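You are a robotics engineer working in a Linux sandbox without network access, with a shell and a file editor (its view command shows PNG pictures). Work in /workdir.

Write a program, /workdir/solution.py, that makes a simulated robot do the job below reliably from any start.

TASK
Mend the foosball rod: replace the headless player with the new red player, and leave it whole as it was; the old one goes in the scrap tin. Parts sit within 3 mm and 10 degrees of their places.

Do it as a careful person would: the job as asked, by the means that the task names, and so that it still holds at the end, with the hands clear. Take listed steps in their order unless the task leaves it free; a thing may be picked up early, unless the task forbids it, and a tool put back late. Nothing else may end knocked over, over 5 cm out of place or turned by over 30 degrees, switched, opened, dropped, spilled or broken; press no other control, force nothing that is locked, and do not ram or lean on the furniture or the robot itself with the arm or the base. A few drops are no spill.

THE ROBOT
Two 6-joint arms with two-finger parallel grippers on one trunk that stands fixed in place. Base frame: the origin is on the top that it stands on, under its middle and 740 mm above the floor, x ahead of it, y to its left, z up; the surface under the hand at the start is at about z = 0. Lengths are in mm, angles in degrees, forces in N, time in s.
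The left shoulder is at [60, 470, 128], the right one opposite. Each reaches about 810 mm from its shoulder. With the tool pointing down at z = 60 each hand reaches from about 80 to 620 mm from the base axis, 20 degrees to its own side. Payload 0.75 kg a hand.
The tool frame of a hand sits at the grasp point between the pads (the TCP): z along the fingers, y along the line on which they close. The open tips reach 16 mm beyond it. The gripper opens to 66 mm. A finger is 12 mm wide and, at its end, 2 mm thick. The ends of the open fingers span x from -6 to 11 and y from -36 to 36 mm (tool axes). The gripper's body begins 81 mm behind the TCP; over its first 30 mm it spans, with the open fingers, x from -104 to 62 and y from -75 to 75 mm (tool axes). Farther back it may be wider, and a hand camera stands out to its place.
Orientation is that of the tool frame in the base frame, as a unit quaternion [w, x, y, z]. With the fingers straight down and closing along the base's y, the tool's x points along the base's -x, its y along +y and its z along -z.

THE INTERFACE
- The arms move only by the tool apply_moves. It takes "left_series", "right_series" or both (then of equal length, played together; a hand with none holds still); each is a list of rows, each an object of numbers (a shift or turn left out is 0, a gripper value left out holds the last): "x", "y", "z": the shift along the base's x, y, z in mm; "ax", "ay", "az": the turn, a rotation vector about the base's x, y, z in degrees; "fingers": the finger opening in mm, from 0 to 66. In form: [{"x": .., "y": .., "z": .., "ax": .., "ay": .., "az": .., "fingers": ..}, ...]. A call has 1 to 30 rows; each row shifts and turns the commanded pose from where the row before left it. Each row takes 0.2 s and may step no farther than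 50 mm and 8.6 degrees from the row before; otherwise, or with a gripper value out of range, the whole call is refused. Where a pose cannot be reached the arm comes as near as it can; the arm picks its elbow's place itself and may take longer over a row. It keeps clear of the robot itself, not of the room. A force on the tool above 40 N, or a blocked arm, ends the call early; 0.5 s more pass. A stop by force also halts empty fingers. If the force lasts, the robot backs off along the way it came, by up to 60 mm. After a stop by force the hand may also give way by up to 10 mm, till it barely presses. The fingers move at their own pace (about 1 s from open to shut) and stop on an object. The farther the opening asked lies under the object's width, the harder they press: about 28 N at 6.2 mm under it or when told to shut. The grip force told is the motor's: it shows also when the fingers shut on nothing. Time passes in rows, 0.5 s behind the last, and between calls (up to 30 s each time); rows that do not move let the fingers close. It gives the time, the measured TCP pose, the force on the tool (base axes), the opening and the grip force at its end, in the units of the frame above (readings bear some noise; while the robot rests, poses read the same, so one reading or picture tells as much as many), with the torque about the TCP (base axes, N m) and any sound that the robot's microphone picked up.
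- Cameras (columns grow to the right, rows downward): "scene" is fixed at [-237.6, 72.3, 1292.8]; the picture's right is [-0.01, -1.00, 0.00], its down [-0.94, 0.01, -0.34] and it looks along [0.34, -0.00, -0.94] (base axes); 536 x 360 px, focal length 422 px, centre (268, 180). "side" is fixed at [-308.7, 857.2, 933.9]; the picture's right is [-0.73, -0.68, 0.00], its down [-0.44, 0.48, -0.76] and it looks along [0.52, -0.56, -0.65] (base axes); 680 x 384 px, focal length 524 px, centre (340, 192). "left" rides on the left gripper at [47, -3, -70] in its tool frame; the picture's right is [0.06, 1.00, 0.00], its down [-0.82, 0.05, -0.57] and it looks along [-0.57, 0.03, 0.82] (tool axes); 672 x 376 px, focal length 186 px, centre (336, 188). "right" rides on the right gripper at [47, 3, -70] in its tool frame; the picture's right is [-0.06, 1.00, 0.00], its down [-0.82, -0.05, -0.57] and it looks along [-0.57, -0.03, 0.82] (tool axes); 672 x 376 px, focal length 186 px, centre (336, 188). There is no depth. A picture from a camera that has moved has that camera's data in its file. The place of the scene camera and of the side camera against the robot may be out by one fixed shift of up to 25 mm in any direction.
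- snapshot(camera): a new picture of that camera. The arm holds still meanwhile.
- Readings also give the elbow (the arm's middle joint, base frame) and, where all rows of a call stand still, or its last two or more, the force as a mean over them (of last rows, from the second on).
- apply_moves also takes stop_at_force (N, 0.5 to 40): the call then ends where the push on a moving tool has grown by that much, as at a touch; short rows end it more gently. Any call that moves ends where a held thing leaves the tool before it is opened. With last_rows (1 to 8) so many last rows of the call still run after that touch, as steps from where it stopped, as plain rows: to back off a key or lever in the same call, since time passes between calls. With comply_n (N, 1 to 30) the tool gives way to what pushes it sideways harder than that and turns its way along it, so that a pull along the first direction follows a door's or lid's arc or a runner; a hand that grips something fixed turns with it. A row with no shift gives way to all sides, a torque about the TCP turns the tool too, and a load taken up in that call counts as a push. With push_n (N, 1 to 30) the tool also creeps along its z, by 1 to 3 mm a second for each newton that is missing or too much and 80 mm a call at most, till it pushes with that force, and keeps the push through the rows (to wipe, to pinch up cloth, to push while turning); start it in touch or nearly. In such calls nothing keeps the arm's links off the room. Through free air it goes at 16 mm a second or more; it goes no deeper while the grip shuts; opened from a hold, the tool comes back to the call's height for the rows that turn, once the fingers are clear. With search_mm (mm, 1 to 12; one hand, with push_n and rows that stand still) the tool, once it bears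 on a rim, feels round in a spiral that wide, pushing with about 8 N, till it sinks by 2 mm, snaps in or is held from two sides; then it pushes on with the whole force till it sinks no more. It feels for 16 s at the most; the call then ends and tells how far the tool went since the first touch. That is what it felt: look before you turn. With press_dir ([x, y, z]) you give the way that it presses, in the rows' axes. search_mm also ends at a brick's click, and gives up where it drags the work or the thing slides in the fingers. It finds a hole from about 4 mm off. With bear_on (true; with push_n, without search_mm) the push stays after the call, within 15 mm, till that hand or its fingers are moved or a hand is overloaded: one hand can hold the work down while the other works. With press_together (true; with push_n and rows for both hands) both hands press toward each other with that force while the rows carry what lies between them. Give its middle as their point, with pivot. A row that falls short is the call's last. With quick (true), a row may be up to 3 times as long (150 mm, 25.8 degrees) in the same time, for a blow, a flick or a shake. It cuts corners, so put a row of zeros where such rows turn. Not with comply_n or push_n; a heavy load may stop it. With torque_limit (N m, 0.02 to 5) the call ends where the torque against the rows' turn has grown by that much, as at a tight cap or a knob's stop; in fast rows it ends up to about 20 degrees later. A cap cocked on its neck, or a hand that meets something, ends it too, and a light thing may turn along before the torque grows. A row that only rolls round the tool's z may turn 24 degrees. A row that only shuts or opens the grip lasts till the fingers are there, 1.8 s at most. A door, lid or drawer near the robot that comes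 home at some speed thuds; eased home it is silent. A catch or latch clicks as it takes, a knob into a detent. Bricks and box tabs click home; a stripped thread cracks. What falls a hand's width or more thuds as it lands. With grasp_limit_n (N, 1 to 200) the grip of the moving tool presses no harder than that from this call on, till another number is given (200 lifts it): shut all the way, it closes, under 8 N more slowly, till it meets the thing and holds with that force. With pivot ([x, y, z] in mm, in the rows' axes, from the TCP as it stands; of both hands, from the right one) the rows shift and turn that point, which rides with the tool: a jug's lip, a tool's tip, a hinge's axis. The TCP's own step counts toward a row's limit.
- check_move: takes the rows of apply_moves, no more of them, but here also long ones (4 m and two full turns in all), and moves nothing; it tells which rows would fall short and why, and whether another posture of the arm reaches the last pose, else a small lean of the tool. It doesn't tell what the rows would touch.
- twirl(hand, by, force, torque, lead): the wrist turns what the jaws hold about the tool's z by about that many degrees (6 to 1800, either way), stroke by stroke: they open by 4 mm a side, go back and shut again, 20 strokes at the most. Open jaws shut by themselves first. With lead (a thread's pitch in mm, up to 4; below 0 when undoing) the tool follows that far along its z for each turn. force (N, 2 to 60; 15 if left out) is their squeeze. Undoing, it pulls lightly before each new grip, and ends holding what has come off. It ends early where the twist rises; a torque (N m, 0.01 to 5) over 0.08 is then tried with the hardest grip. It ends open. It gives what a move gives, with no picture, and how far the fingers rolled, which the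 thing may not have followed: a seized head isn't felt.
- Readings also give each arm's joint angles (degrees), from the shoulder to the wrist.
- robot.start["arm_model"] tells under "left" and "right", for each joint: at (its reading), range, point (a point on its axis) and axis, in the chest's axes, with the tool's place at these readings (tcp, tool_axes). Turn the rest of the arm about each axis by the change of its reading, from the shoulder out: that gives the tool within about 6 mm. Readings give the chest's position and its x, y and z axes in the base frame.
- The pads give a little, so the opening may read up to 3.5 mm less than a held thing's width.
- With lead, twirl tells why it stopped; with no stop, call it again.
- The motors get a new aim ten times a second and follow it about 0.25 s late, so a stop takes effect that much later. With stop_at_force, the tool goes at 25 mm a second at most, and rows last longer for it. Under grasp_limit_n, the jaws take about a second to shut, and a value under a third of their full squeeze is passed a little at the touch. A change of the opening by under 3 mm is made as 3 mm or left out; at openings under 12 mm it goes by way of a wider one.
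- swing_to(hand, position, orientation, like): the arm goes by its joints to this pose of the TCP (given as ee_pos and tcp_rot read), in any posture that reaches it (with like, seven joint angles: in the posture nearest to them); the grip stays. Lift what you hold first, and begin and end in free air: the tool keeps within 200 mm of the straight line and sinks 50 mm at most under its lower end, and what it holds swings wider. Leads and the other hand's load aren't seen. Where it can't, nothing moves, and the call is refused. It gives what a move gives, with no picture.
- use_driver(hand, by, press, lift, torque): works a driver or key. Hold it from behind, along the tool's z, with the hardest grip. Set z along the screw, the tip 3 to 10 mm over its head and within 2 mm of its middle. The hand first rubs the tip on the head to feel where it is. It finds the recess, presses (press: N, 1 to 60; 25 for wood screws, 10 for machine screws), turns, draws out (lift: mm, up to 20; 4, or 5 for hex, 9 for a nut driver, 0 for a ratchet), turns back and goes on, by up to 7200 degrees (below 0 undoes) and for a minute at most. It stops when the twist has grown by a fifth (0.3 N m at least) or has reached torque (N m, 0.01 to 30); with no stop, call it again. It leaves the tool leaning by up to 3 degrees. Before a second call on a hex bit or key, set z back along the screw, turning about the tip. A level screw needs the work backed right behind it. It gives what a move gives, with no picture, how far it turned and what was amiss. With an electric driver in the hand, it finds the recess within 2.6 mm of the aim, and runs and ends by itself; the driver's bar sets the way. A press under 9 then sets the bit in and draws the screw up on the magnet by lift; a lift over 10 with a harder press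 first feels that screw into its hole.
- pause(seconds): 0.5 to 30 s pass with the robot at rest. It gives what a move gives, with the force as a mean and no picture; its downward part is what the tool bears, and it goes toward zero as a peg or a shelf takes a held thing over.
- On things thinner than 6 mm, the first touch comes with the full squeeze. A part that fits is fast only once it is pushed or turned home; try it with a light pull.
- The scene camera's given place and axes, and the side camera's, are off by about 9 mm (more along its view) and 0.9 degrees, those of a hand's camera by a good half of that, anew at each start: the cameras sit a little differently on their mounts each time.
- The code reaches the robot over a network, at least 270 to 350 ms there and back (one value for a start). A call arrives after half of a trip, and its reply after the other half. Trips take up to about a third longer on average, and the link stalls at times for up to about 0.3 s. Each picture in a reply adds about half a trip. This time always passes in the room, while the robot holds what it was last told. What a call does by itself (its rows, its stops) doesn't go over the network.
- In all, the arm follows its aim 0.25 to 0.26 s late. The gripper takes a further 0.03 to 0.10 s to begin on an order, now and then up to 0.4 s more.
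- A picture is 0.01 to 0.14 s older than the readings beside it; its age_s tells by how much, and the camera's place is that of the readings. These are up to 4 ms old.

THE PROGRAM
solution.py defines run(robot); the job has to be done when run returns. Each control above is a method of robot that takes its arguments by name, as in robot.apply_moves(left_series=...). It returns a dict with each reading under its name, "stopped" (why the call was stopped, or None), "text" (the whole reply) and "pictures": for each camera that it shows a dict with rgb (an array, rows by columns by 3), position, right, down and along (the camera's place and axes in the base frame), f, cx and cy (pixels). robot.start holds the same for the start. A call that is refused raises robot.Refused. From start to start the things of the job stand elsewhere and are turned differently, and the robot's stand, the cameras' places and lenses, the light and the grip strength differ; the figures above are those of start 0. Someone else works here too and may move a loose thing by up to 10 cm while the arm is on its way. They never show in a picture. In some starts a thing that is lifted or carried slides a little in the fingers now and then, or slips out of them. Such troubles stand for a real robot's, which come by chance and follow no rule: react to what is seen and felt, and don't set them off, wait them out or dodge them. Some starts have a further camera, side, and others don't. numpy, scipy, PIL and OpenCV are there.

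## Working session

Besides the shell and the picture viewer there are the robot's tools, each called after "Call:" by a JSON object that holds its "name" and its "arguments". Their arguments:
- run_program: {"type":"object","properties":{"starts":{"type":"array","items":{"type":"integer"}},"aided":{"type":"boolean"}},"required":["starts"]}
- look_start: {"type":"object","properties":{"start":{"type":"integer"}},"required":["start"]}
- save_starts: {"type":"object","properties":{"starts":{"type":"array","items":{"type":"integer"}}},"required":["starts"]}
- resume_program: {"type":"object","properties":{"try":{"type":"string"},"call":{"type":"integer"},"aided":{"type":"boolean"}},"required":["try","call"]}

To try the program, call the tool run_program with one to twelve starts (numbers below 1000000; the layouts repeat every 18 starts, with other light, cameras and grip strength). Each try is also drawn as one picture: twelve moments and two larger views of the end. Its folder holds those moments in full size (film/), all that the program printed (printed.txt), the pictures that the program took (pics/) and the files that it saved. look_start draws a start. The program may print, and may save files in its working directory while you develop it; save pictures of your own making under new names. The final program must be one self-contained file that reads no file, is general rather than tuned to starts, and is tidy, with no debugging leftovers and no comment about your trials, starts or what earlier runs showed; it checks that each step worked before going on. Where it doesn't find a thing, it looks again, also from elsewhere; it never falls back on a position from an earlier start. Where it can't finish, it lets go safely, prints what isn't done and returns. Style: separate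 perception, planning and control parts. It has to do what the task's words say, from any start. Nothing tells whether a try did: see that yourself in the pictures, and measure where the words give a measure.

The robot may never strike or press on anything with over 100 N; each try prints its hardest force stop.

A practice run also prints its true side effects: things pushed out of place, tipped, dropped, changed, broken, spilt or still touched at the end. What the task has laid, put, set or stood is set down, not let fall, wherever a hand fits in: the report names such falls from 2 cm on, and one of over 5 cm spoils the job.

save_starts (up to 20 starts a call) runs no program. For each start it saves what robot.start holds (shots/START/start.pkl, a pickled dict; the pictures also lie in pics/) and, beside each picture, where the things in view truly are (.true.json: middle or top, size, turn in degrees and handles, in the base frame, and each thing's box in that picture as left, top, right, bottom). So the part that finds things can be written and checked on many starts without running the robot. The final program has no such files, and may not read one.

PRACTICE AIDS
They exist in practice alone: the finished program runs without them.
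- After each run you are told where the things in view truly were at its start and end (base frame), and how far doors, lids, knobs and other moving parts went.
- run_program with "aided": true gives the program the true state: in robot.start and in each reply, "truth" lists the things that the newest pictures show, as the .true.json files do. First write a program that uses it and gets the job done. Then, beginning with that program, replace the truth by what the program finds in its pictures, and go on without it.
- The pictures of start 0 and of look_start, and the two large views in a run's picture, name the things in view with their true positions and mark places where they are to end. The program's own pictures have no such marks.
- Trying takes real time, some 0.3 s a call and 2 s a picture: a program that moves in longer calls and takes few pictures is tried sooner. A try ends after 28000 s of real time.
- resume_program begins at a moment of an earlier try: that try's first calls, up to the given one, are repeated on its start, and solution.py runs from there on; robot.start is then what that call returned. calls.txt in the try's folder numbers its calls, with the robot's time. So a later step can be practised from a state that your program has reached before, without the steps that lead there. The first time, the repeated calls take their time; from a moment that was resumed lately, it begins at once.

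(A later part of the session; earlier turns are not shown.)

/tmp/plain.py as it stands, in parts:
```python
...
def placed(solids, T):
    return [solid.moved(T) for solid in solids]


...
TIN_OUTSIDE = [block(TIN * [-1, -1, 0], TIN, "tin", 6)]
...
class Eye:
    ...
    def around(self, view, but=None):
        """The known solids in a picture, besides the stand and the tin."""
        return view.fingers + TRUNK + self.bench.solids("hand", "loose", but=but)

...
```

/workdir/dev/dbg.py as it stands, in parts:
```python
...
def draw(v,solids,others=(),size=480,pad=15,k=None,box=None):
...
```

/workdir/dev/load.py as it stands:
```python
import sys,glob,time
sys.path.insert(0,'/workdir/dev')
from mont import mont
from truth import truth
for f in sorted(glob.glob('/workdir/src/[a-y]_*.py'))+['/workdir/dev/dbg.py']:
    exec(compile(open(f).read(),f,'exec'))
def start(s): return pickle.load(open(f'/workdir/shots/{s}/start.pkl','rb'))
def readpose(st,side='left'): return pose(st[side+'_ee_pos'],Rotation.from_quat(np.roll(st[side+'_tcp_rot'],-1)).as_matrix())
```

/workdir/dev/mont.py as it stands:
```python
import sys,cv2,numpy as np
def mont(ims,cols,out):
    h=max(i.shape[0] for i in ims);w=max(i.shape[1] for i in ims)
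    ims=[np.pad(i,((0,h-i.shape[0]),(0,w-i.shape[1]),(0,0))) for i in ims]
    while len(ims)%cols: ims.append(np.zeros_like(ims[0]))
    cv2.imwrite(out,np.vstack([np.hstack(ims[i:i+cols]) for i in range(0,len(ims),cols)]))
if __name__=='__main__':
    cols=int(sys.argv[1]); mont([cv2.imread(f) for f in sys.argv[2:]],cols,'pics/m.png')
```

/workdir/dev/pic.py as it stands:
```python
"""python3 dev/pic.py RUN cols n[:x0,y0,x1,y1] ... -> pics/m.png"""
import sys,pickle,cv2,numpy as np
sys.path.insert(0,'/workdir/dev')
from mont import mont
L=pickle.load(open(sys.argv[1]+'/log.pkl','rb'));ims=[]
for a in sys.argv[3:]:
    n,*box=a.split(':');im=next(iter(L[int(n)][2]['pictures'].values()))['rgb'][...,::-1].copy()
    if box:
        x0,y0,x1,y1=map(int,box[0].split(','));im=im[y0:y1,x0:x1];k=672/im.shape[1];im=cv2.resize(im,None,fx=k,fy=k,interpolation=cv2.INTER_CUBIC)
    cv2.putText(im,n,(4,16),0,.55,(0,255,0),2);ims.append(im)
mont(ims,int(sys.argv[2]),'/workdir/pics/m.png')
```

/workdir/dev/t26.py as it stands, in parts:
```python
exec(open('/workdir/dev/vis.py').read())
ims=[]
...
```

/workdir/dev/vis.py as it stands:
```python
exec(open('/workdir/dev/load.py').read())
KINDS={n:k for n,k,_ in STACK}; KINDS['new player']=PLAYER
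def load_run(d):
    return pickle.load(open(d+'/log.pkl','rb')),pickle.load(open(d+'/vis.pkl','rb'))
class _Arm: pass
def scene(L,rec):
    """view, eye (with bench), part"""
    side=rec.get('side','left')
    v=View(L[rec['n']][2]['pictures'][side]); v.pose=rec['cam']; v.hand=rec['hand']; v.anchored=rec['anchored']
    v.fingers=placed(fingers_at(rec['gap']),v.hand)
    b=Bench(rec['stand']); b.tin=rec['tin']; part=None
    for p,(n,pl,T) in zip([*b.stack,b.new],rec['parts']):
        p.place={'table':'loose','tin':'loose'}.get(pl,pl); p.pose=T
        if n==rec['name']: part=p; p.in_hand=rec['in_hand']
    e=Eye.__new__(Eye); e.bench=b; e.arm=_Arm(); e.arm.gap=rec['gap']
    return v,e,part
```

View /workdir/pics/m.png

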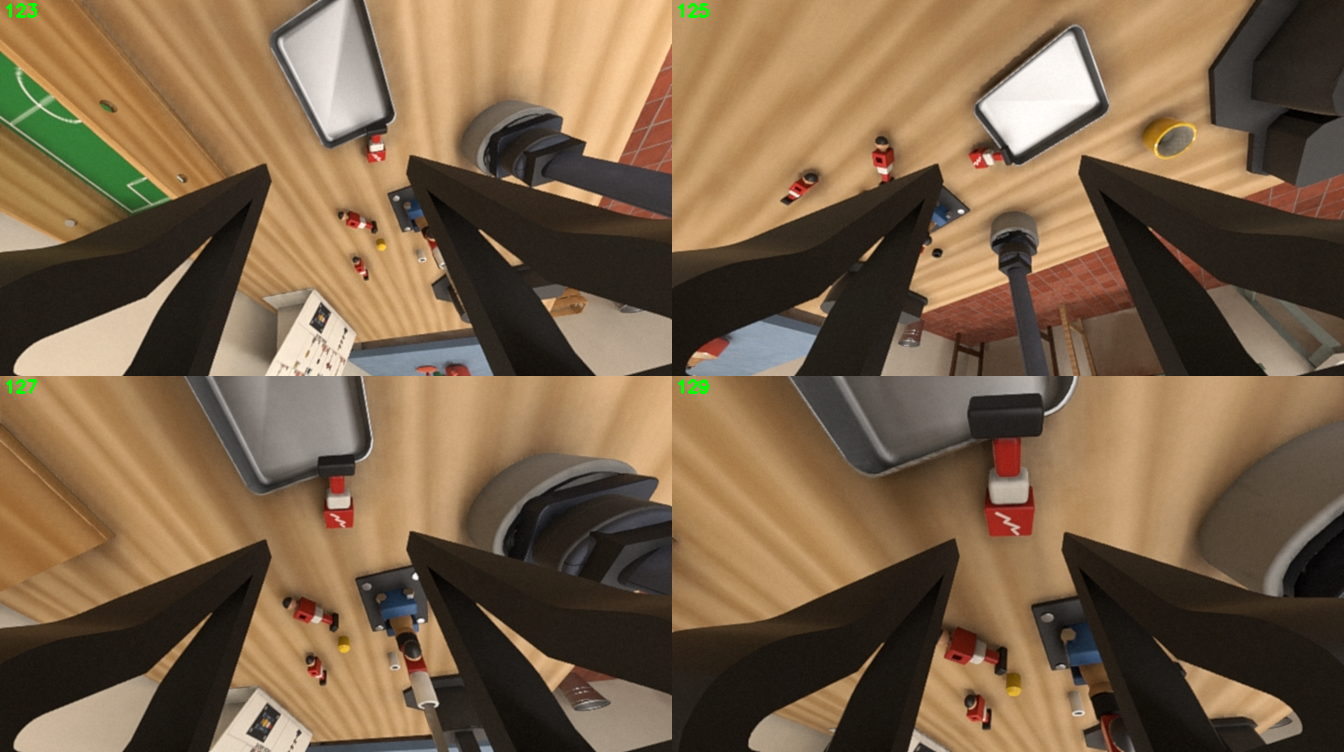

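```bash
cd /workdir; n=$(grep -n "take> ==== left upper spacer" runs/017_start8/trace.txt | head -1 | cut -d: -f1); grep -E "^\[" runs/017_start8/trace.txt | sed -n "$((n)),$((n+62))p" | cut -c1-200
```

```text
[ 64  137.9 c   31] take> ==== left upper spacer rod [241.3 207.2 158. ] yaw -88.5 tilt 0.0 grip [241.3 207.2 182. ] y-89 l0 r0 gap 40
[ 65  142.6 c   32] travel< goal [241.3 207.2 286.5] y-89 l0 r0 miss [ 0.5 -1.4 -0.6] rot [-0.1  0.1  0.1] F [ 2.1 -0.7  6.1] gap 40.3
[ 66  142.6 c   32] anchor< True [-0. -0. -0.  0. -0. -0.] q 0.93 n 314
[ 66  142.6 c   32] see_on_rod< True [241.7 207.5 158.1] yaw -88.5 tilt 0.0 q 0.90 sc 0.92 body 0.94 shown 0.68
[ 67  146.8 c   32] move< goal [241.3 207.2 182. ] miss [1.6 0.8 0.2] rot [-0.   0.1  0.6] F [ 1.2 -0.7  5. ] gap 40.3
[ 68  146.8 c   32] anchor< True [-0.  -0.1 -0.3  0.  -0.   0. ] q 0.88 n 480
[ 68  146.8 c   33] see_on_rod< True [241.5 207.2 157.5] yaw -88.5 tilt 0.0 q 0.85 sc 0.91 body 0.92 shown 0.76
[ 69  149.4 c   33] fingers< 0 -> 16.9 at [242.4 207.4 181.1] F [0.7 0.3 7.8]
[ 70  149.4 c   33] see_held< True in_hand [-1.3  0.2 24.7] slant 0.2 pose [242.  206.1 156.5] yaw -88.1 tilt 0.1 q 0.65 sc 0.73 body 0.79 shown 0.71
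[ 70  149.4 c   33] park> ==== left upper spacer hand [242.  206.1 156.5] yaw -88.1 tilt 0.1
[ 71  153.4 c   33] move< goal [241.7 207.5 287.2] miss [ 0.8 -0.7 -2.6] rot [ 0.1  0.2 -0. ] F [-6.5  8.2 -9.9] gap 16.9
[ 72  153.4 c   33] anchor< True [-0. -0. -0. -0. -0.  0.] q 0.92 n 308
[ 72  153.4 c   33] see_held< True in_hand [-1.1  0.3 24.6] slant 0.6 pose [242.4 206.  260.1] yaw -88.1 tilt 0.6 q 0.85 sc 0.85 body 0.86 shown 0.99
[ 73  160.8 c   35] travel< goal [293.3 332.6  79.6] y-179 l1 r0 miss [ 1.  -0.3 -0.2] rot [ 1.   0.9 -0.4] F [ 9.4 -7.5  0. ] gap 16.9
[ 74  160.8 c   35] see_held< True in_hand [-18.6   0.   26.8] slant 31.9 pose [274.7 333.   53.3] yaw -178.3 tilt 33.6 q 0.53 sc 0.73 body 0.75 shown 1.00
[ 74  160.8 c   35] sees_bare< True
[ 75  164.0 c   35] move< goal [292.9 332.3  39.6] miss [0.1 0.9 2.3] rot [-0.8  0.8  1.9] F [ 5.2  1.5 12.7] gap 16.9
[ 76  165.5 c   35] move< goal [292.9 332.3  34.6] miss [ 1.8 -1.1  3. ] rot [-1.5  0.2  2.1] F [ 5.9  0.5 18.7] gap 16.9
[ 77  166.9 c   35] move< goal [292.9 332.3  31.1] miss [ 3.1 -1.9  6.4] rot [-1.9 -0.4  1.7] F [ 0.2  7.5 27.7] gap 16.9
[ 78  168.6 c   35] fingers< 40.0 -> 39.8 at [296.1 330.5  37.1] F [ 0.1  7.5 27.1]
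[ 79  170.2 c   35] STOPPED time_s: 170.2
[ 79  170.2 c   35] move! Setback the arm stopped: stopped in row 4 (left hand): the force on the tool passed its limit at 52 N (the readings are from after the stop); the commanded pose is now the me
[ 79  170.2 c   35] park! Setback the arm stopped: stopped in row 4 (left hand): the force on the tool passed its limit at 52 N (the readings are from after the stop); the commanded pose is now the me
[ 79  170.2 c   35] recover> ==== left
[ 81  172.9 c   35] fingers< 40.0 -> 39.8 at [283.8 338.3  47.5] F [ 2.  -1.5  2.6]
[ 82  174.2 c   35] STOPPED time_s: 174.2
[ 82  174.2 c   35] move! Setback the arm stopped: stopped in row 3 (left hand): the force on the tool passed its limit at 54 N (the readings are from after the stop); the commanded pose is now the me
[ 82  174.2 c   35] recover! Setback the arm stopped: stopped in row 3 (left hand): the force on the tool passed its limit at 54 N (the readings are from after the stop); the commanded pose is now the
[ 82  174.2 c   35] recover> ==== left
[ 84  176.9 c   35] fingers< 40.0 -> 39.8 at [279.9 341.3  47.9] F [-0.4  0.2  0.7]
[ 85  178.6 c   35] STOPPED time_s: 178.6
[ 85  178.6 c   35] move! Setback the arm stopped: stopped in row 3 (left hand): the force on the tool passed its limit at 48 N (the readings are from after the stop); the commanded pose is now the me
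[ 85  178.6 c   35] recover! Setback the arm stopped: stopped in row 3 (left hand): the force on the tool passed its limit at 48 N (the readings are from after the stop); the commanded pose is now the
[ 85  178.6 c   35] recover> ==== left
[ 87  181.3 c   35] fingers< 40.0 -> 39.8 at [273.7 346.9  49.3] F [ 3.   3.8 -4.3]
[ 88  182.6 c   35] STOPPED time_s: 182.6
[ 88  182.6 c   35] move! Setback the arm stopped: stopped in row 3 (left hand): the force on the tool passed its limit at 50 N (the readings are from after the stop); the commanded pose is now the me
[ 88  182.6 c   35] recover! Setback the arm stopped: stopped in row 3 (left hand): the force on the tool passed its limit at 50 N (the readings are from after the stop); the commanded pose is now the
[ 88  182.6 c   35] recover> ==== left
[ 90  185.4 c   35] fingers< 40.0 -> 39.8 at [270.2 351.2  51.5] F [-1.   2.1  3.2]
[ 91  186.7 c   35] STOPPED time_s: 186.7
[ 91  186.7 c   35] move! Setback the arm stopped: stopped in row 3 (left hand): the force on the tool passed its limit at 44 N (the readings are from after the stop); the commanded pose is now the me
[ 91  186.7 c   35] recover! Setback the arm stopped: stopped in row 3 (left hand): the force on the tool passed its limit at 44 N (the readings are from after the stop); the commanded pose is now the
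[ 91  186.7 c   35] recover> ==== left
[ 93  189.4 c   35] fingers< 40.0 -> 39.8 at [266.2 353.4  54.6] F [-1.3  1.3  4.2]
[ 94  190.8 c   35] move< goal [259.4 350.8  69.3] miss [-0.   3.6  0.1] rot [0.5 0.1 0.5] F [  3.3   7.7 -13.8] gap 39.8
[ 94  190.8 c   35] find> ==== left upper spacer None [294.8 329.3   4.6] yaw -176.5 tilt 2.0
[ 95  197.1 c   35] travel< goal [268.9 345.1 220. ] y-31 l0 r0 miss [ 1.8 -2.8  3. ] rot [-0.7 -0.2  0.4] F [ 2.  -1.6 -6.5] gap 65.8
[ 96  197.1 c   35] anchor< True [-0.6 -0.8  0.4  0.3 -0.2  0.2] q 0.76 n 400
[ 96  197.1 c   36] see_anywhere< True [327.5 337.3   8.8] yaw -39.7 tilt 90.0 q 0.86 sc 0.22 body 0.51 shown 0.71
[ 96  197.1 c   36] examine> ==== left upper spacer loose [327.5 337.3   8.8] yaw -39.7 tilt 90.0
[ 97  200.1 c   36] travel< goal [288.4 355.1 130. ] y-27 l0 r0 miss [ 2.8 -0.3 -1.5] rot [ 0.5  0.2 -0.7] F [ 0.6 -1.5  6.4] gap 65.8
[ 98  200.1 c   36] anchor< False [0. 0. 0. 0. 0. 0.] q 0.56 n 475
[ 98  200.1 c   36] anchor< False [0. 0. 0. 0. 0. 0.] q 0.56 n 475
[ 98  200.1 c   36] see_anywhere< True [315.4 340.3   0.8] yaw 0.0 tilt 0.0 q 0.41 sc 0.23 body 0.36 shown 1.00
[ 98  200.1 c   36] take> ==== left upper spacer loose [315.4 340.3   0.8] yaw 0.0 tilt 0.0 grip [315.4 340.3  24.7] y-29 l0 r0 gap 40
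[ 99  203.6 c   37] travel< goal [315.4 340.3  71. ] y-29 l0 r0 miss [-1.9 -1.7 -0.4] rot [-0.1  0.1 -0.4] F [1.1 0.2 6.5] gap 39.8
[100  203.6 c   37] anchor< True [ 2.1  0.7 -0.7  0.2  0.5 -0.3] q 0.65 n 496
[100  203.6 c   37] see_in_place< True [316.6 341.4   1.2] yaw 0.0 tilt 0.0 q 1.00 sc 0.99 body 0.99 shown 1.00
[101  206.2 c   37] move< goal [316.6 341.4  48.7] miss [ 0.7 -0.8 -0.1] rot [-0.2  0.3 -0.1] F [ 0.5 -2.3  7. ] gap 39.8
[102  206.2 c   37] anchor< True [ 0.1  0.1 -0.2  0.1  0.  -0. ] q 0.66 n 357
[102  206.2 c   37] see_in_place< True [316.3 341.6   1.3] yaw 0.0 tilt 0.0 q 1.00 sc 0.99 body 0.99 shown 1.00
[103  208.7 c   37] move< goal [316.3 341.6  25.2] miss [-0.4 -0.3  0.3] rot [-0.4  0.2  0. ] F [ 1.2 -2.2  6.4] gap 39.8
```

```bash
cd /workdir; for s in 6 11; do n=$(grep -n "take> ==== left upper spacer loose" runs/017_start$s/trace.txt | head -1 | cut -d: -f1); sed -n "$((n)),$((n+24))p" runs/017_start$s/trace.txt | cut -c1-200; echo; done
```

```text
[160  306.2 c   45] take> ==== left upper spacer loose [158.5 237.1  -0.3] yaw -0.0 tilt 0.0 grip [158.5 237.1  23.6] y-179 l0 r0 gap 40
[161  312.6 c   46] travel< goal [158.5 237.1  71. ] y-179 l0 r0 miss [0.9 1.7 0.1] rot [ 0.9  0.4 -0.2] F [-1.4 -0.4  5.7] gap 40.0
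[162  312.6 c   46] see_in_place< True [158.4 237.7  -0.3] yaw -0.0 tilt 0.0 q 0.80 sc 0.74 body 0.74 shown 1.00
[163  315.0 c   46] move< goal [158.4 237.7  46.9] miss [0.9 1.  1.2] rot [ 0.9  0.3 -0.3] F [-0.1 -0.7  6.8] gap 40.0
[164  315.0 c   46] see_in_place< False [158.4 237.7  -0.3] yaw -0.0 tilt 0.0 q 0.63 sc 0.54 body 0.54 shown 1.00
[164  315.0 c   46] sees_bare< True
[164  315.0 c   46] take! Setback it is not where it was
[164  315.0 c   46] recover> ==== left
[166  318.2 c   46] fingers< 40.0 -> 40.0 at [159.1 239.1  47.4] F [-0.4  0.   6.5]
[167  319.9 c   46] move< goal [159.2 238.7  71. ] miss [-0.1  0.3  0.7] rot [1.  0.6 0. ] F [-1.6 -0.9 -9. ] gap 40.0
[167  319.9 c   46] find> ==== left upper spacer None [158.4 237.7  -0.3] yaw -0.0 tilt 0.0
[168  325.4 c   47] travel< goal [146.7 265.3 220. ] y-67 l0 r0 miss [-1.4  0.4  2.3] rot [-0.2  0.1  0. ] F [ 0.1 -4.2 -3.6] gap 66.0
[169  325.4 c   47] anchor< True [-0.1  0.1  0.  -0.   0.  -0. ] q 0.88 n 310
[169  325.4 c   47] see_anywhere< True [624.6 434.9   0.5] yaw 0.0 tilt 0.0 q 0.00 sc 0.33 body 0.50 shown 1.00
[169  325.4 c   47] examine> ==== left upper spacer loose [624.6 434.9   0.5] yaw 0.0 tilt 0.0
[170  331.5 c   48] travel< goal [514.8 441.7 230. ] y-4 l0 r0 miss [-2.1  0.8 -3.3] rot [-0.1  0.2 -0. ] F [-19.1   0.2  -8.9] gap 66.0
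[171  331.5 c   48] see_anywhere< False [624.6 434.9   0.5] yaw 0.0 tilt 0.0 q 0.00 sc 0.33 body 0.50 shown 1.00
[172  335.1 c   48] travel< goal [563.8 343.2 170. ] y56 l0 r0 miss [ 4.9  2.2 -2.4] rot [ 0.8 -0.9  0.1] F [-23.6   5.9  -7.5] gap 66.0
[173  335.1 c   48] see_anywhere< False [624.6 434.9   0.5] yaw 0.0 tilt 0.0 q 0.33 sc 0.14 body 0.32 shown 1.00
[173  335.1 c   48] find> ==== left upper spacer None [624.6 434.9   0.5] yaw 0.0 tilt 0.0
[174  339.0 c   48] travel< goal [514.8 441.7 220. ] y-4 l0 r0 miss [-1.5  1.8 -3.8] rot [-0.1  0.9 -0.1] F [17.6 -1.2  4.1] gap 66.0
[175  339.0 c   48] see_anywhere< False [624.6 434.9   0.5] yaw 0.0 tilt 0.0 q 0.33 sc 0.14 body 0.32 shown 1.00
[176  343.4 c   48] travel< goal [536.1 369.6 220. ] y76 l0 r0 miss [0.3 3.5 0.5] rot [1. 0. 0.] F [-10.7   2.5  -3. ] gap 66.0
[177  343.4 c   49] see_anywhere< False [624.6 434.9   0.5] yaw 0.0 tilt 0.0 q 0.57 sc 0.14 body 0.31 shown 1.00
[178  348.9 c   49] travel< goal [517.6 460.7 220. ] y-54 l0 r0 miss [ 0.6  0.9 -0.3] rot [-0.8  0.3 -0.3] F [19.2 -1.   5.5] gap 66.0

[196  372.9 c   54] take> ==== left upper spacer loose [131.5 233.4   0. ] yaw -88.0 tilt 0.0 grip [131.5 233.4  24. ] y-88 l0 r0 gap 40
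[197  379.4 c   55] travel< goal [131.5 233.4  71. ] y-88 l0 r0 miss [-1.6 -0.4 -0.6] rot [-0.6 -0.1 -0.3] F [ 0.1 -2.   6.6] gap 40.5
[198  379.4 c   55] anchor< True [-0.1 -0.  -0.1 -0.  -0.   0. ] q 0.74 n 357
[198  379.4 c   55] see_in_place< True [131.7 233.5   0.3] yaw -88.0 tilt 0.0 q 0.69 sc 0.86 body 0.87 shown 1.00
[199  382.0 c   55] move< goal [131.7 233.5  47.7] miss [-1.1 -0.5 -0.5] rot [-0.7 -0.1 -0.1] F [-0.1 -1.2  6.9] gap 40.5
[200  382.0 c   56] see_in_place< True [131.3 233.5   0.5] yaw -88.0 tilt 0.0 q 0.66 sc 0.80 body 0.80 shown 1.00
[201  384.5 c   56] move< goal [131.3 233.5  24.4] miss [-0.   0.4  0.1] rot [-0.9  0.1  0. ] F [-0.6 -0.2  4.7] gap 40.5
[202  384.5 c   56] see_in_place< False [131.3 233.5   0.5] yaw -88.0 tilt 0.0 q 0.50 sc 0.52 body 0.52 shown 1.00
[202  384.5 c   56] sees_bare< True
[202  384.5 c   56] take! Setback it is not where it was
[202  384.5 c   56] recover> ==== left
[204  387.9 c   56] fingers< 40.0 -> 40.5 at [131.  234.5  24.1] F [-0.9  0.   3.7]
[205  389.8 c   56] move< goal [131.2 235.2  71. ] miss [1.1 0.4 0.2] rot [-0.7 -0.5  0.2] F [ 0.1  0.4 -9.1] gap 40.5
[205  389.8 c   56] find> ==== left upper spacer None [131.3 233.5   0.5] yaw -88.0 tilt 0.0
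[206  392.1 c   56] travel< goal [122.7 262.3 220. ] y-73 l0 r0 miss [0.6 1.3 0.9] rot [-0.5 -0.4 -0.2] F [ 1.1 -1.5 -7.9] gap 66.0
[207  392.1 c   56] anchor< True [-0.4 -0.   0.2 -0.1  0.1 -0. ] q 0.93 n 240
[207  392.1 c   57] see_anywhere< False [131.3 233.5   0.5] yaw -88.0 tilt 0.0 q 0.00 sc 0.73 body 0.80 shown 0.76
[208  397.0 c   57] travel< goal [101.5 230.  220. ] y7 l0 r0 miss [-1.8 -2.5 -2.6] rot [ 0.6 -0.7 -0.3] F [-0.8  8.3 -6.3] gap 66.0
[209  397.0 c   57] anchor< True [-0.7  0.4 -0.4 -0.1  0.1  0. ] q 0.93 n 380
[209  397.0 c   57] see_anywhere< True [ 62.1 -49.8   9.2] yaw -18.9 tilt 90.0 q 0.90 sc 0.84 body 0.98 shown 0.47
[209  397.0 c   57] examine> ==== left upper spacer loose [ 62.1 -49.8   9.2] yaw -18.9 tilt 90.0
[210  404.0 c   57] travel< goal [166.4   1.4 130. ] y-160 l0 r0 miss [-0.6 -0.2  2.3] rot [-0.2  0.3  0.2] F [-3.3 16.2 -3. ] gap 66.0
[211  404.0 c   58] see_anywhere< True [131.5 234.   -0.4] yaw -0.0 tilt 0.0 q 0.15 sc 0.64 body 0.74 shown 0.57
[212  411.2 c   58] travel< goal [ -6.3 150.7 130. ] y-30 l0 r0 miss [ 0.2  0.6 -1.2] rot [-0.3 -1.  -0.2] F [ 0.8 -0.3  4.7] gap 66.0
[213  411.2 c   58] see_anywhere< False [131.5 234.   -0.4] yaw -0.0 tilt 0.0 q 0.00 sc 0.55 body 0.66 shown 0.99
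```

```bash
cd /workdir; python3 dev/pic.py runs/017_start8 2 72 74 98 100; cp pics/m.png pics/m1.png; python3 dev/pic.py runs/017_start6 2 162:236,80,436,200 164:236,80,436,200 169 ; cp pics/m.png pics/m2.png;  python3 dev/pic.py runs/017_start11 2 200:236,80,436,200 202:236,110,436,230 207 209; grep -c . runs/017_start8/trace.txt; grep -E "====|!" runs/017_start8/trace.txt | tail -42 | cut -c1-150 | head -16
```

```text
373
[ 82  174.2 c   35] recover! Setback the arm stopped: stopped in row 3 (left hand): the force on the tool passed its limit at 54 N (the readings are f
[ 82  174.2 c   35] recover> ==== left
[ 85  178.6 c   35] move! Setback the arm stopped: stopped in row 3 (left hand): the force on the tool passed its limit at 48 N (the readings are from
[ 85  178.6 c   35] recover! Setback the arm stopped: stopped in row 3 (left hand): the force on the tool passed its limit at 48 N (the readings are f
[ 85  178.6 c   35] recover> ==== left
[ 88  182.6 c   35] move! Setback the arm stopped: stopped in row 3 (left hand): the force on the tool passed its limit at 50 N (the readings are from
[ 88  182.6 c   35] recover! Setback the arm stopped: stopped in row 3 (left hand): the force on the tool passed its limit at 50 N (the readings are f
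[ 88  182.6 c   35] recover> ==== left
[ 91  186.7 c   35] move! Setback the arm stopped: stopped in row 3 (left hand): the force on the tool passed its limit at 44 N (the readings are from
[ 91  186.7 c   35] recover! Setback the arm stopped: stopped in row 3 (left hand): the force on the tool passed its limit at 44 N (the readings are f
[ 91  186.7 c   35] recover> ==== left
[ 94  190.8 c   35] find> ==== left upper spacer None [294.8 329.3   4.6] yaw -176.5 tilt 2.0
[ 96  197.1 c   36] examine> ==== left upper spacer loose [327.5 337.3   8.8] yaw -39.7 tilt 90.0
[ 98  200.1 c   36] take> ==== left upper spacer loose [315.4 340.3   0.8] yaw 0.0 tilt 0.0 grip [315.4 340.3  24.7] y-29 l0 r0 gap 40
[106  211.2 c   37] park> ==== left upper spacer hand [316.9 339.5  -0.3] yaw -0.1 tilt 0.5
[115  231.6 c   39] move! Setback the arm stopped: stopped in row 3 (left hand): the force on the tool passed its limit at 49 N (the readings are from
```

View /workdir/pics/m1.png

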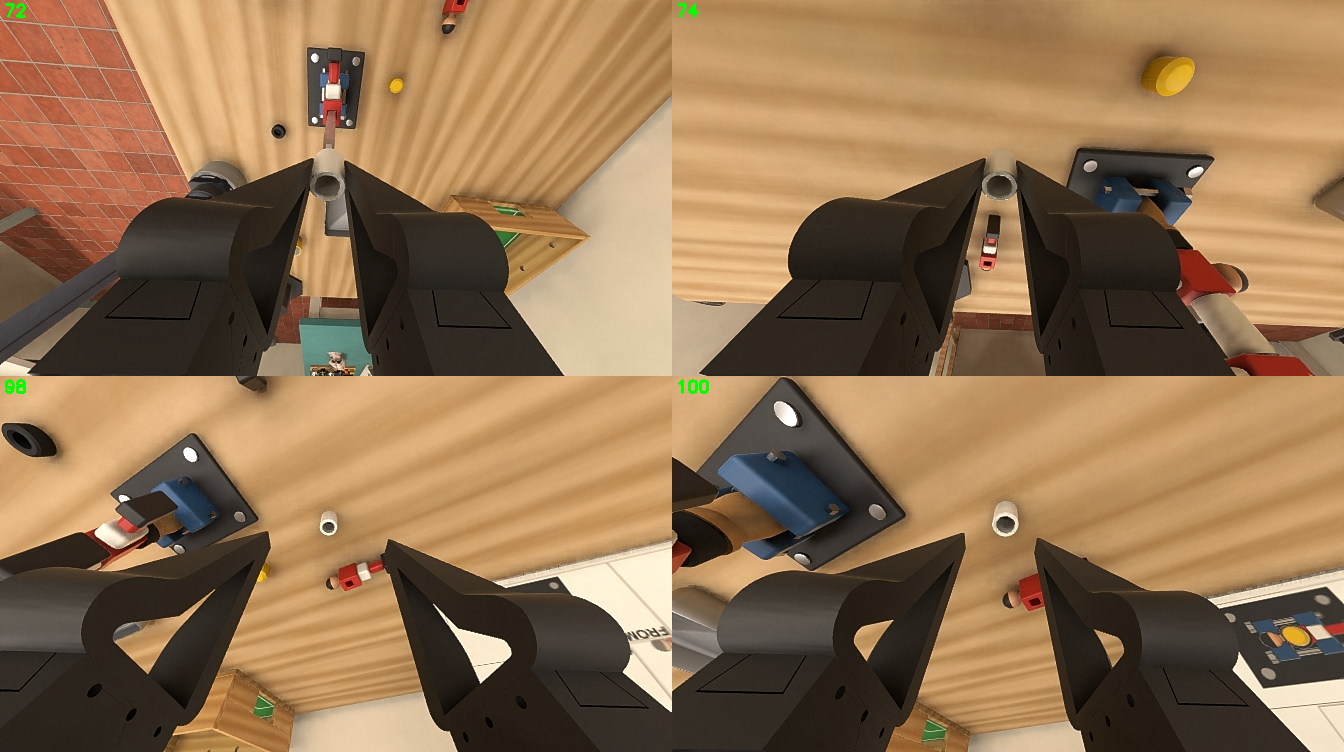

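View /workdir/pics/m2.png

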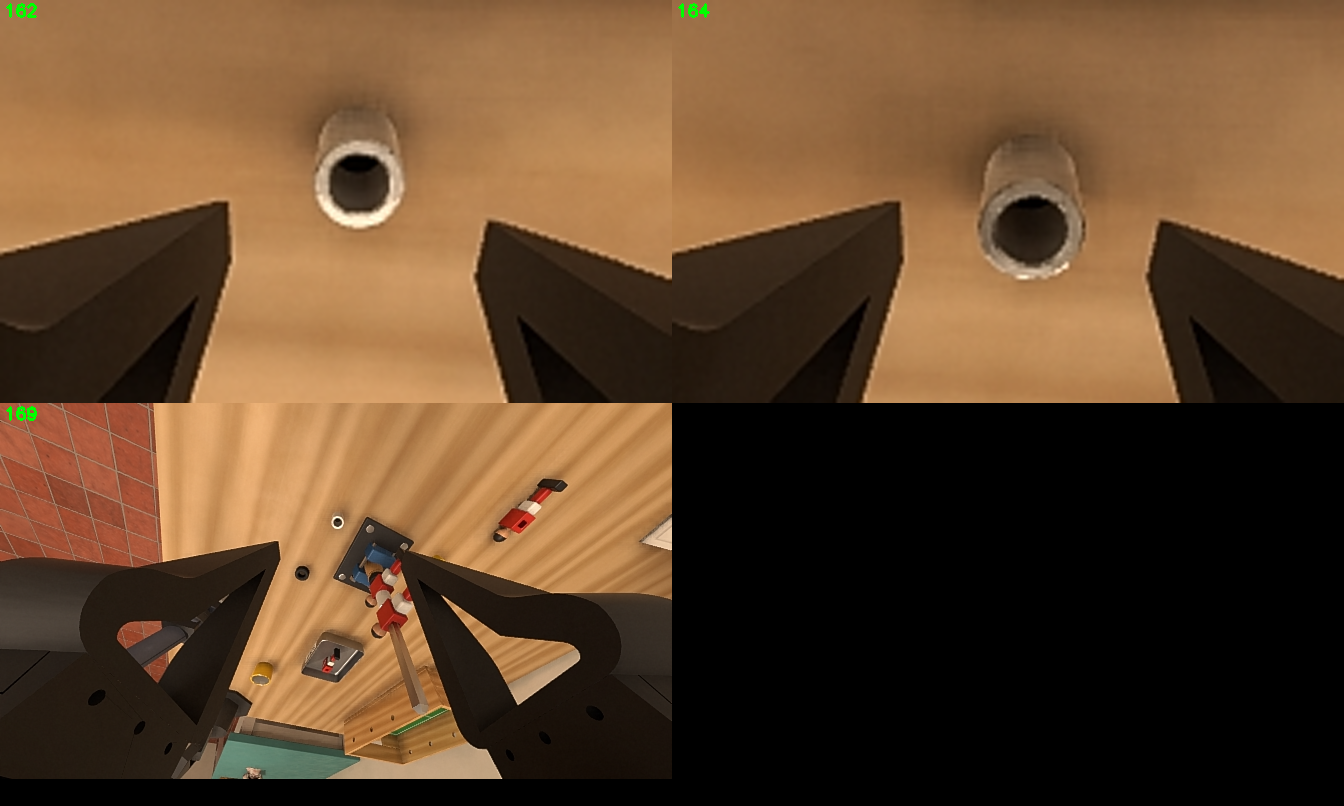

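View /workdir/pics/m.png

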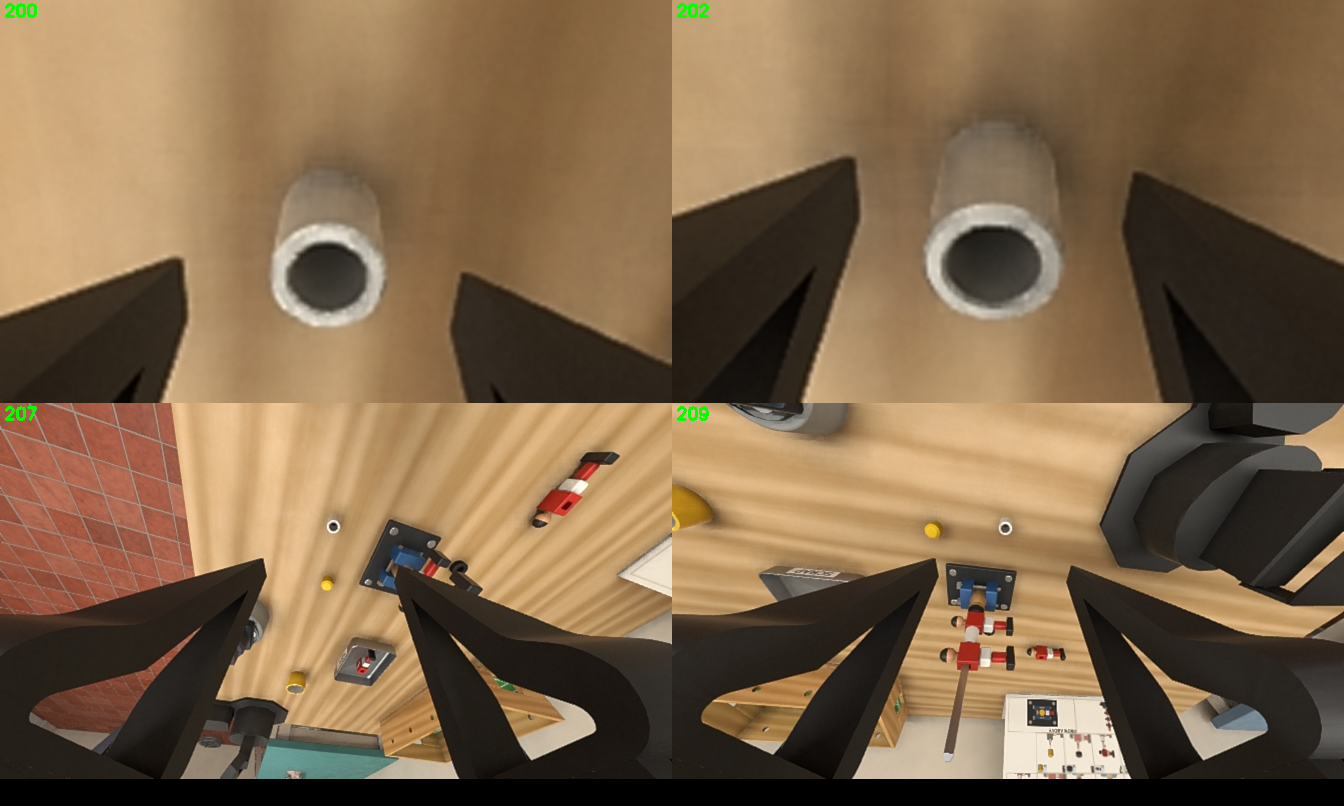

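```bash
cd /workdir; grep -E "survey<|see_tin" runs/017_start*/trace.txt | cut -c1-200 | sed 's/runs.017_//; s/.trace.txt//' | head -90
```

```text
start0:[ 10   26.8 c    9] see_tin< True [ 208.6 -166.2   -0.8] yaw 91.6 tilt 0.0 q 0.56 sc 0.88 body 0.91 shown 1.00
start0:[ 12   36.4 c   15] survey< stand [146.4 107.5   0. ] yaw -88.1 tilt 0.0 tin [ 208.6 -166.2   -0.8] yaw 91.6 tilt 0.0 new [136.4 251.8  -0.7] yaw 156.6 tilt 0.0
start0:[120  244.5 c   35] see_tin< True [ 204.9 -162.2    1.7] yaw 91.9 tilt 0.0 q 0.51 sc 0.76 body 0.78 shown 0.92
start0:[122  247.4 c   35] see_tin< True [ 206.3 -161.9    6.2] yaw 91.7 tilt 0.0 q 0.52 sc 0.62 body 0.63 shown 0.75
start0:[131  261.1 c   36] see_tin< True [ 204.5 -163.     5. ] yaw 91.7 tilt 0.0 q 0.91 sc 0.93 body 0.93 shown 0.99
start1:[ 10   27.9 c   11] see_tin< True [297.9 -89.8  -0.1] yaw 90.0 tilt 0.0 q 0.69 sc 0.89 body 0.89 shown 0.98
start1:[ 12   41.3 c   21] survey< stand [251.6 199.1   0. ] yaw -91.5 tilt 0.0 tin [297.9 -89.8  -0.1] yaw 90.0 tilt 0.0 new [355.7 232.8  -0.5] yaw 72.0 tilt 0.0
start1:[139  267.1 c   41] see_tin< True [295.2 -72.7   2.3] yaw 88.7 tilt 0.0 q 0.53 sc 0.71 body 0.71 shown 0.84
start1:[141  270.3 c   41] see_tin< True [295.1 -73.7   2.9] yaw 88.6 tilt 0.0 q 0.56 sc 0.60 body 0.63 shown 0.78
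start1:[149  283.6 c   42] see_tin< True [294.5 -73.7   3. ] yaw 88.6 tilt 0.0 q 0.90 sc 0.97 body 0.97 shown 0.94
start10:[ 10   25.8 c    8] see_tin< True [ 189.4 -175.5   -0.9] yaw 89.2 tilt 0.0 q 0.47 sc 0.69 body 0.96 shown 1.00
start10:[ 12   35.9 c   14] survey< stand [138.2 100.1   0. ] yaw -90.5 tilt 0.0 tin [ 189.4 -175.5   -0.9] yaw 89.2 tilt 0.0 new [268.1  55.8  -0.6] yaw 36.2 tilt 0.0
start10:[118  252.0 c   34] see_tin< True [ 185.1 -171.9    4.9] yaw 89.5 tilt 0.0 q 0.89 sc 0.98 body 1.00 shown 0.50
start10:[120  255.2 c   35] see_tin< True [393.5 413.9  -1. ] yaw 67.7 tilt 0.0 q 0.94 sc 1.00 body 1.00 shown 0.30
start11:[ 10   26.8 c   11] see_tin< True [320.  -77.7  -0.2] yaw 92.7 tilt 0.0 q 0.01 sc 0.56 body 0.56 shown 0.61
start11:[ 12   41.0 c   20] survey< stand [255.3 207.5   0. ] yaw -87.9 tilt 0.0 tin [320.  -77.7  -0.2] yaw 92.7 tilt 0.0 new [309.5 307.9  -0.4] yaw -103.4 tilt 0.0
start11:[126  260.1 c   45] see_tin< True [317.1 -35.1   0.7] yaw 92.7 tilt 0.0 q 0.47 sc 0.71 body 0.71 shown 0.90
start11:[128  263.5 c   46] see_tin< True [317.8 -45.6   3.1] yaw 92.4 tilt 0.1 q 0.60 sc 0.62 body 0.62 shown 0.79
start11:[132  268.7 c   46] see_tin< True [318.6 -46.8   5.4] yaw 92.4 tilt 0.1 q 0.48 sc 0.74 body 0.75 shown 0.99
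start11:[134  272.0 c   47] see_tin< True [317.5 -44.8   3.8] yaw 92.4 tilt 0.1 q 0.04 sc 0.59 body 0.60 shown 0.95
start11:[145  291.5 c   48] see_tin< True [316.5 -62.4   3.5] yaw 92.4 tilt 0.1 q 0.92 sc 0.95 body 0.95 shown 0.99
start12:[ 10   26.9 c    9] see_tin< True [ 189.4 -193.7   -0.3] yaw 88.1 tilt 0.0 q 0.53 sc 0.89 body 0.90 shown 1.00
start12:[ 12   34.5 c   13] survey< stand [142.1  94.7   0. ] yaw -91.4 tilt 0.0 tin [ 189.4 -193.7   -0.3] yaw 88.1 tilt 0.0 new [118.9 316.1   0. ] yaw 36.4 tilt 0.0
start12:[119  247.7 c   34] see_tin< True [ 185.9 -176.5    1.8] yaw 88.5 tilt 0.0 q 0.27 sc 0.74 body 0.75 shown 0.86
start12:[121  251.0 c   35] see_tin< True [ 186.8 -177.3    5.9] yaw 88.3 tilt 0.1 q 0.17 sc 0.67 body 0.83 shown 0.98
start12:[130  265.2 c   36] see_tin< True [ 185.  -179.7    4.7] yaw 88.4 tilt 0.1 q 0.90 sc 0.94 body 0.94 shown 0.99
start2:[ 10   27.9 c   10] see_tin< True [ 281.1 -178.7   -1.2] yaw 89.5 tilt 0.0 q 0.28 sc 0.35 body 0.52 shown 1.00
start2:[ 12   40.4 c   20] survey< stand [229.8  96.6   0. ] yaw -90.6 tilt 0.0 tin [ 281.1 -178.7   -1.2] yaw 89.5 tilt 0.0 new [167.3 -18.   -0.9] yaw 159.6 tilt 0.0
start2:[120  251.8 c   40] see_tin< True [ 276.3 -175.3    3.2] yaw 89.6 tilt 0.0 q 0.19 sc 0.91 body 0.94 shown 0.56
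start2:[122  254.9 c   41] see_tin< False  q 1.00 sc 1.00 body 1.00 shown 0.39
start2:[132  270.0 c   41] see_tin< True [ 277.6 -174.6    2.6] yaw 89.5 tilt 0.0 q 0.91 sc 0.95 body 0.95 shown 0.99
start3:[ 10   26.6 c    9] see_tin< True [ 184.6 -181.3   -1.1] yaw 89.5 tilt 0.0 q 0.64 sc 0.89 body 0.90 shown 1.00
start3:[ 12   38.0 c   16] survey< stand [133.4  94.    0. ] yaw -90.5 tilt 0.0 tin [ 184.6 -181.3   -1.1] yaw 89.5 tilt 0.0 new [260.7  58.5  -0.7] yaw -51.1 tilt 0.0
start4:[ 12   34.0 c   14] see_tin< True [ 306.4 -115.2   -0.7] yaw 91.1 tilt 0.0 q 0.52 sc 0.88 body 0.90 shown 1.00
start4:[ 14   43.0 c   21] survey< stand [247.4 159.4   0. ] yaw -88.9 tilt 0.0 tin [ 306.4 -115.2   -0.7] yaw 91.1 tilt 0.0 new [114.9 179.7  -0.2] yaw -18.1 tilt 0.0
start4:[119  233.1 c   41] see_tin< True [ 304.  -111.     2.9] yaw 91.2 tilt 0.0 q 0.89 sc 0.99 body 0.99 shown 0.72
start4:[121  235.8 c   42] see_tin< True [ 304.  -111.2    3.4] yaw 91.1 tilt 0.0 q 0.66 sc 0.75 body 0.78 shown 0.57
start4:[131  250.4 c   42] see_tin< True [ 302.8 -112.3    3.5] yaw 91.1 tilt 0.1 q 0.91 sc 0.97 body 0.97 shown 0.95
start5:[ 10   26.6 c    8] see_tin< True [ 290.8 -178.8   -0.5] yaw 89.8 tilt 0.0 q 0.50 sc 0.87 body 0.88 shown 1.00
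start5:[ 12   40.4 c   19] survey< stand [238.1  97.3   0. ] yaw -90.1 tilt 0.0 tin [ 290.8 -178.8   -0.5] yaw 89.8 tilt 0.0 new [285.1 207.2  -0.1] yaw 29.9 tilt 0.0
start5:[159  311.7 c   44] see_tin< True [ 285.5 -175.8    3.4] yaw 90.2 tilt 0.0 q 0.88 sc 1.00 body 1.00 shown 0.72
start5:[161  315.1 c   45] see_tin< True [ 285.6 -175.2    3.7] yaw 90.1 tilt 0.0 q 0.90 sc 0.97 body 0.99 shown 0.86
start5:[171  330.3 c   46] see_tin< True [ 286.8 -175.8    3.8] yaw 89.8 tilt 0.0 q 0.90 sc 0.94 body 0.94 shown 0.97
start6:[ 10   27.3 c   11] see_tin< True [299.7 -74.3  -0.4] yaw 90.4 tilt 0.0 q 0.51 sc 0.88 body 0.89 shown 1.00
start6:[ 12   40.8 c   21] survey< stand [242.4 200.1   0. ] yaw -89.3 tilt 0.0 tin [299.7 -74.3  -0.4] yaw 90.4 tilt 0.0 new [232.  324.2   0.1] yaw 39.1 tilt 0.0
start6:[120  239.2 c   40] see_tin< True [293.3 -73.2   1.9] yaw 90.9 tilt 0.0 q 0.17 sc 0.71 body 0.74 shown 0.95
start6:[122  242.1 c   41] see_tin< True [292.9 -73.2   1.8] yaw 90.7 tilt 0.0 q 0.63 sc 0.66 body 0.67 shown 0.75
start6:[132  256.6 c   41] see_tin< True [295.2 -71.7   2.5] yaw 90.6 tilt 0.0 q 0.91 sc 0.97 body 0.97 shown 0.94
start8:[ 12   33.5 c   13] see_tin< True [301.3 -73.   -0. ] yaw 91.3 tilt 0.0 q 0.61 sc 0.88 body 0.88 shown 1.00
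start8:[ 14   45.7 c   21] survey< stand [241.3 207.2   0. ] yaw -88.5 tilt 0.0 tin [301.3 -73.   -0. ] yaw 91.3 tilt 0.0 new [137.7 342.4  -0.5] yaw 175.0 tilt 0.0
start9:[ 10   27.2 c    9] see_tin< True [ 285.5 -176.3   -0.2] yaw 90.0 tilt 0.0 q 0.11 sc 0.44 body 0.81 shown 1.00
start9:[ 12   38.8 c   17] survey< stand [232.6  99.1   0. ] yaw -90.0 tilt 0.0 tin [ 285.5 -176.3   -0.2] yaw 90.0 tilt 0.0 new [202.4 352.4  -1.3] yaw -156.6 tilt 0.0
start9:[142  279.3 c   39] see_tin< True [ 281.2 -173.8    3.4] yaw 90.4 tilt 0.0 q 0.63 sc 0.74 body 1.00 shown 0.35
start9:[144  282.6 c   40] see_tin< True [ 281.5 -174.     5. ] yaw 90.2 tilt 0.0 q 0.50 sc 0.63 body 0.65 shown 0.76
start9:[154  297.5 c   40] see_tin< True [ 282.  -174.5    4.2] yaw 90.0 tilt 0.0 q 0.90 sc 0.94 body 0.94 shown 0.98
```

```bash
cd /workdir; cat > dev/t27.py <<'EOF'
exec(open('/workdir/dev/vis.py').read())
ims=[]
for s,ns in ((10,(118,120)),(11,(126,128,134)),(12,(119,121)),(2,(120,122)),(0,(120,122)),(6,(120,))):
    L,V=load_run(f'/workdir/runs/017_start{s}')
    for rec in V:
        if rec['what']=='see_tin' and rec['n'] in ns:
            v,e,p=scene(L,rec)
            im=draw(v,placed(TIN_OUTSIDE,rec['after']),e.around(v),box=(0,0,672,376),k=1)
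            cv2.putText(im,f'{s} {rec["n"]}',(4,16),0,.55,(0,255,0),2);ims.append(im)
mont(ims,3,'/workdir/pics/m.png')
EOF
python3 dev/t27.py
```

```text
(no output)
```

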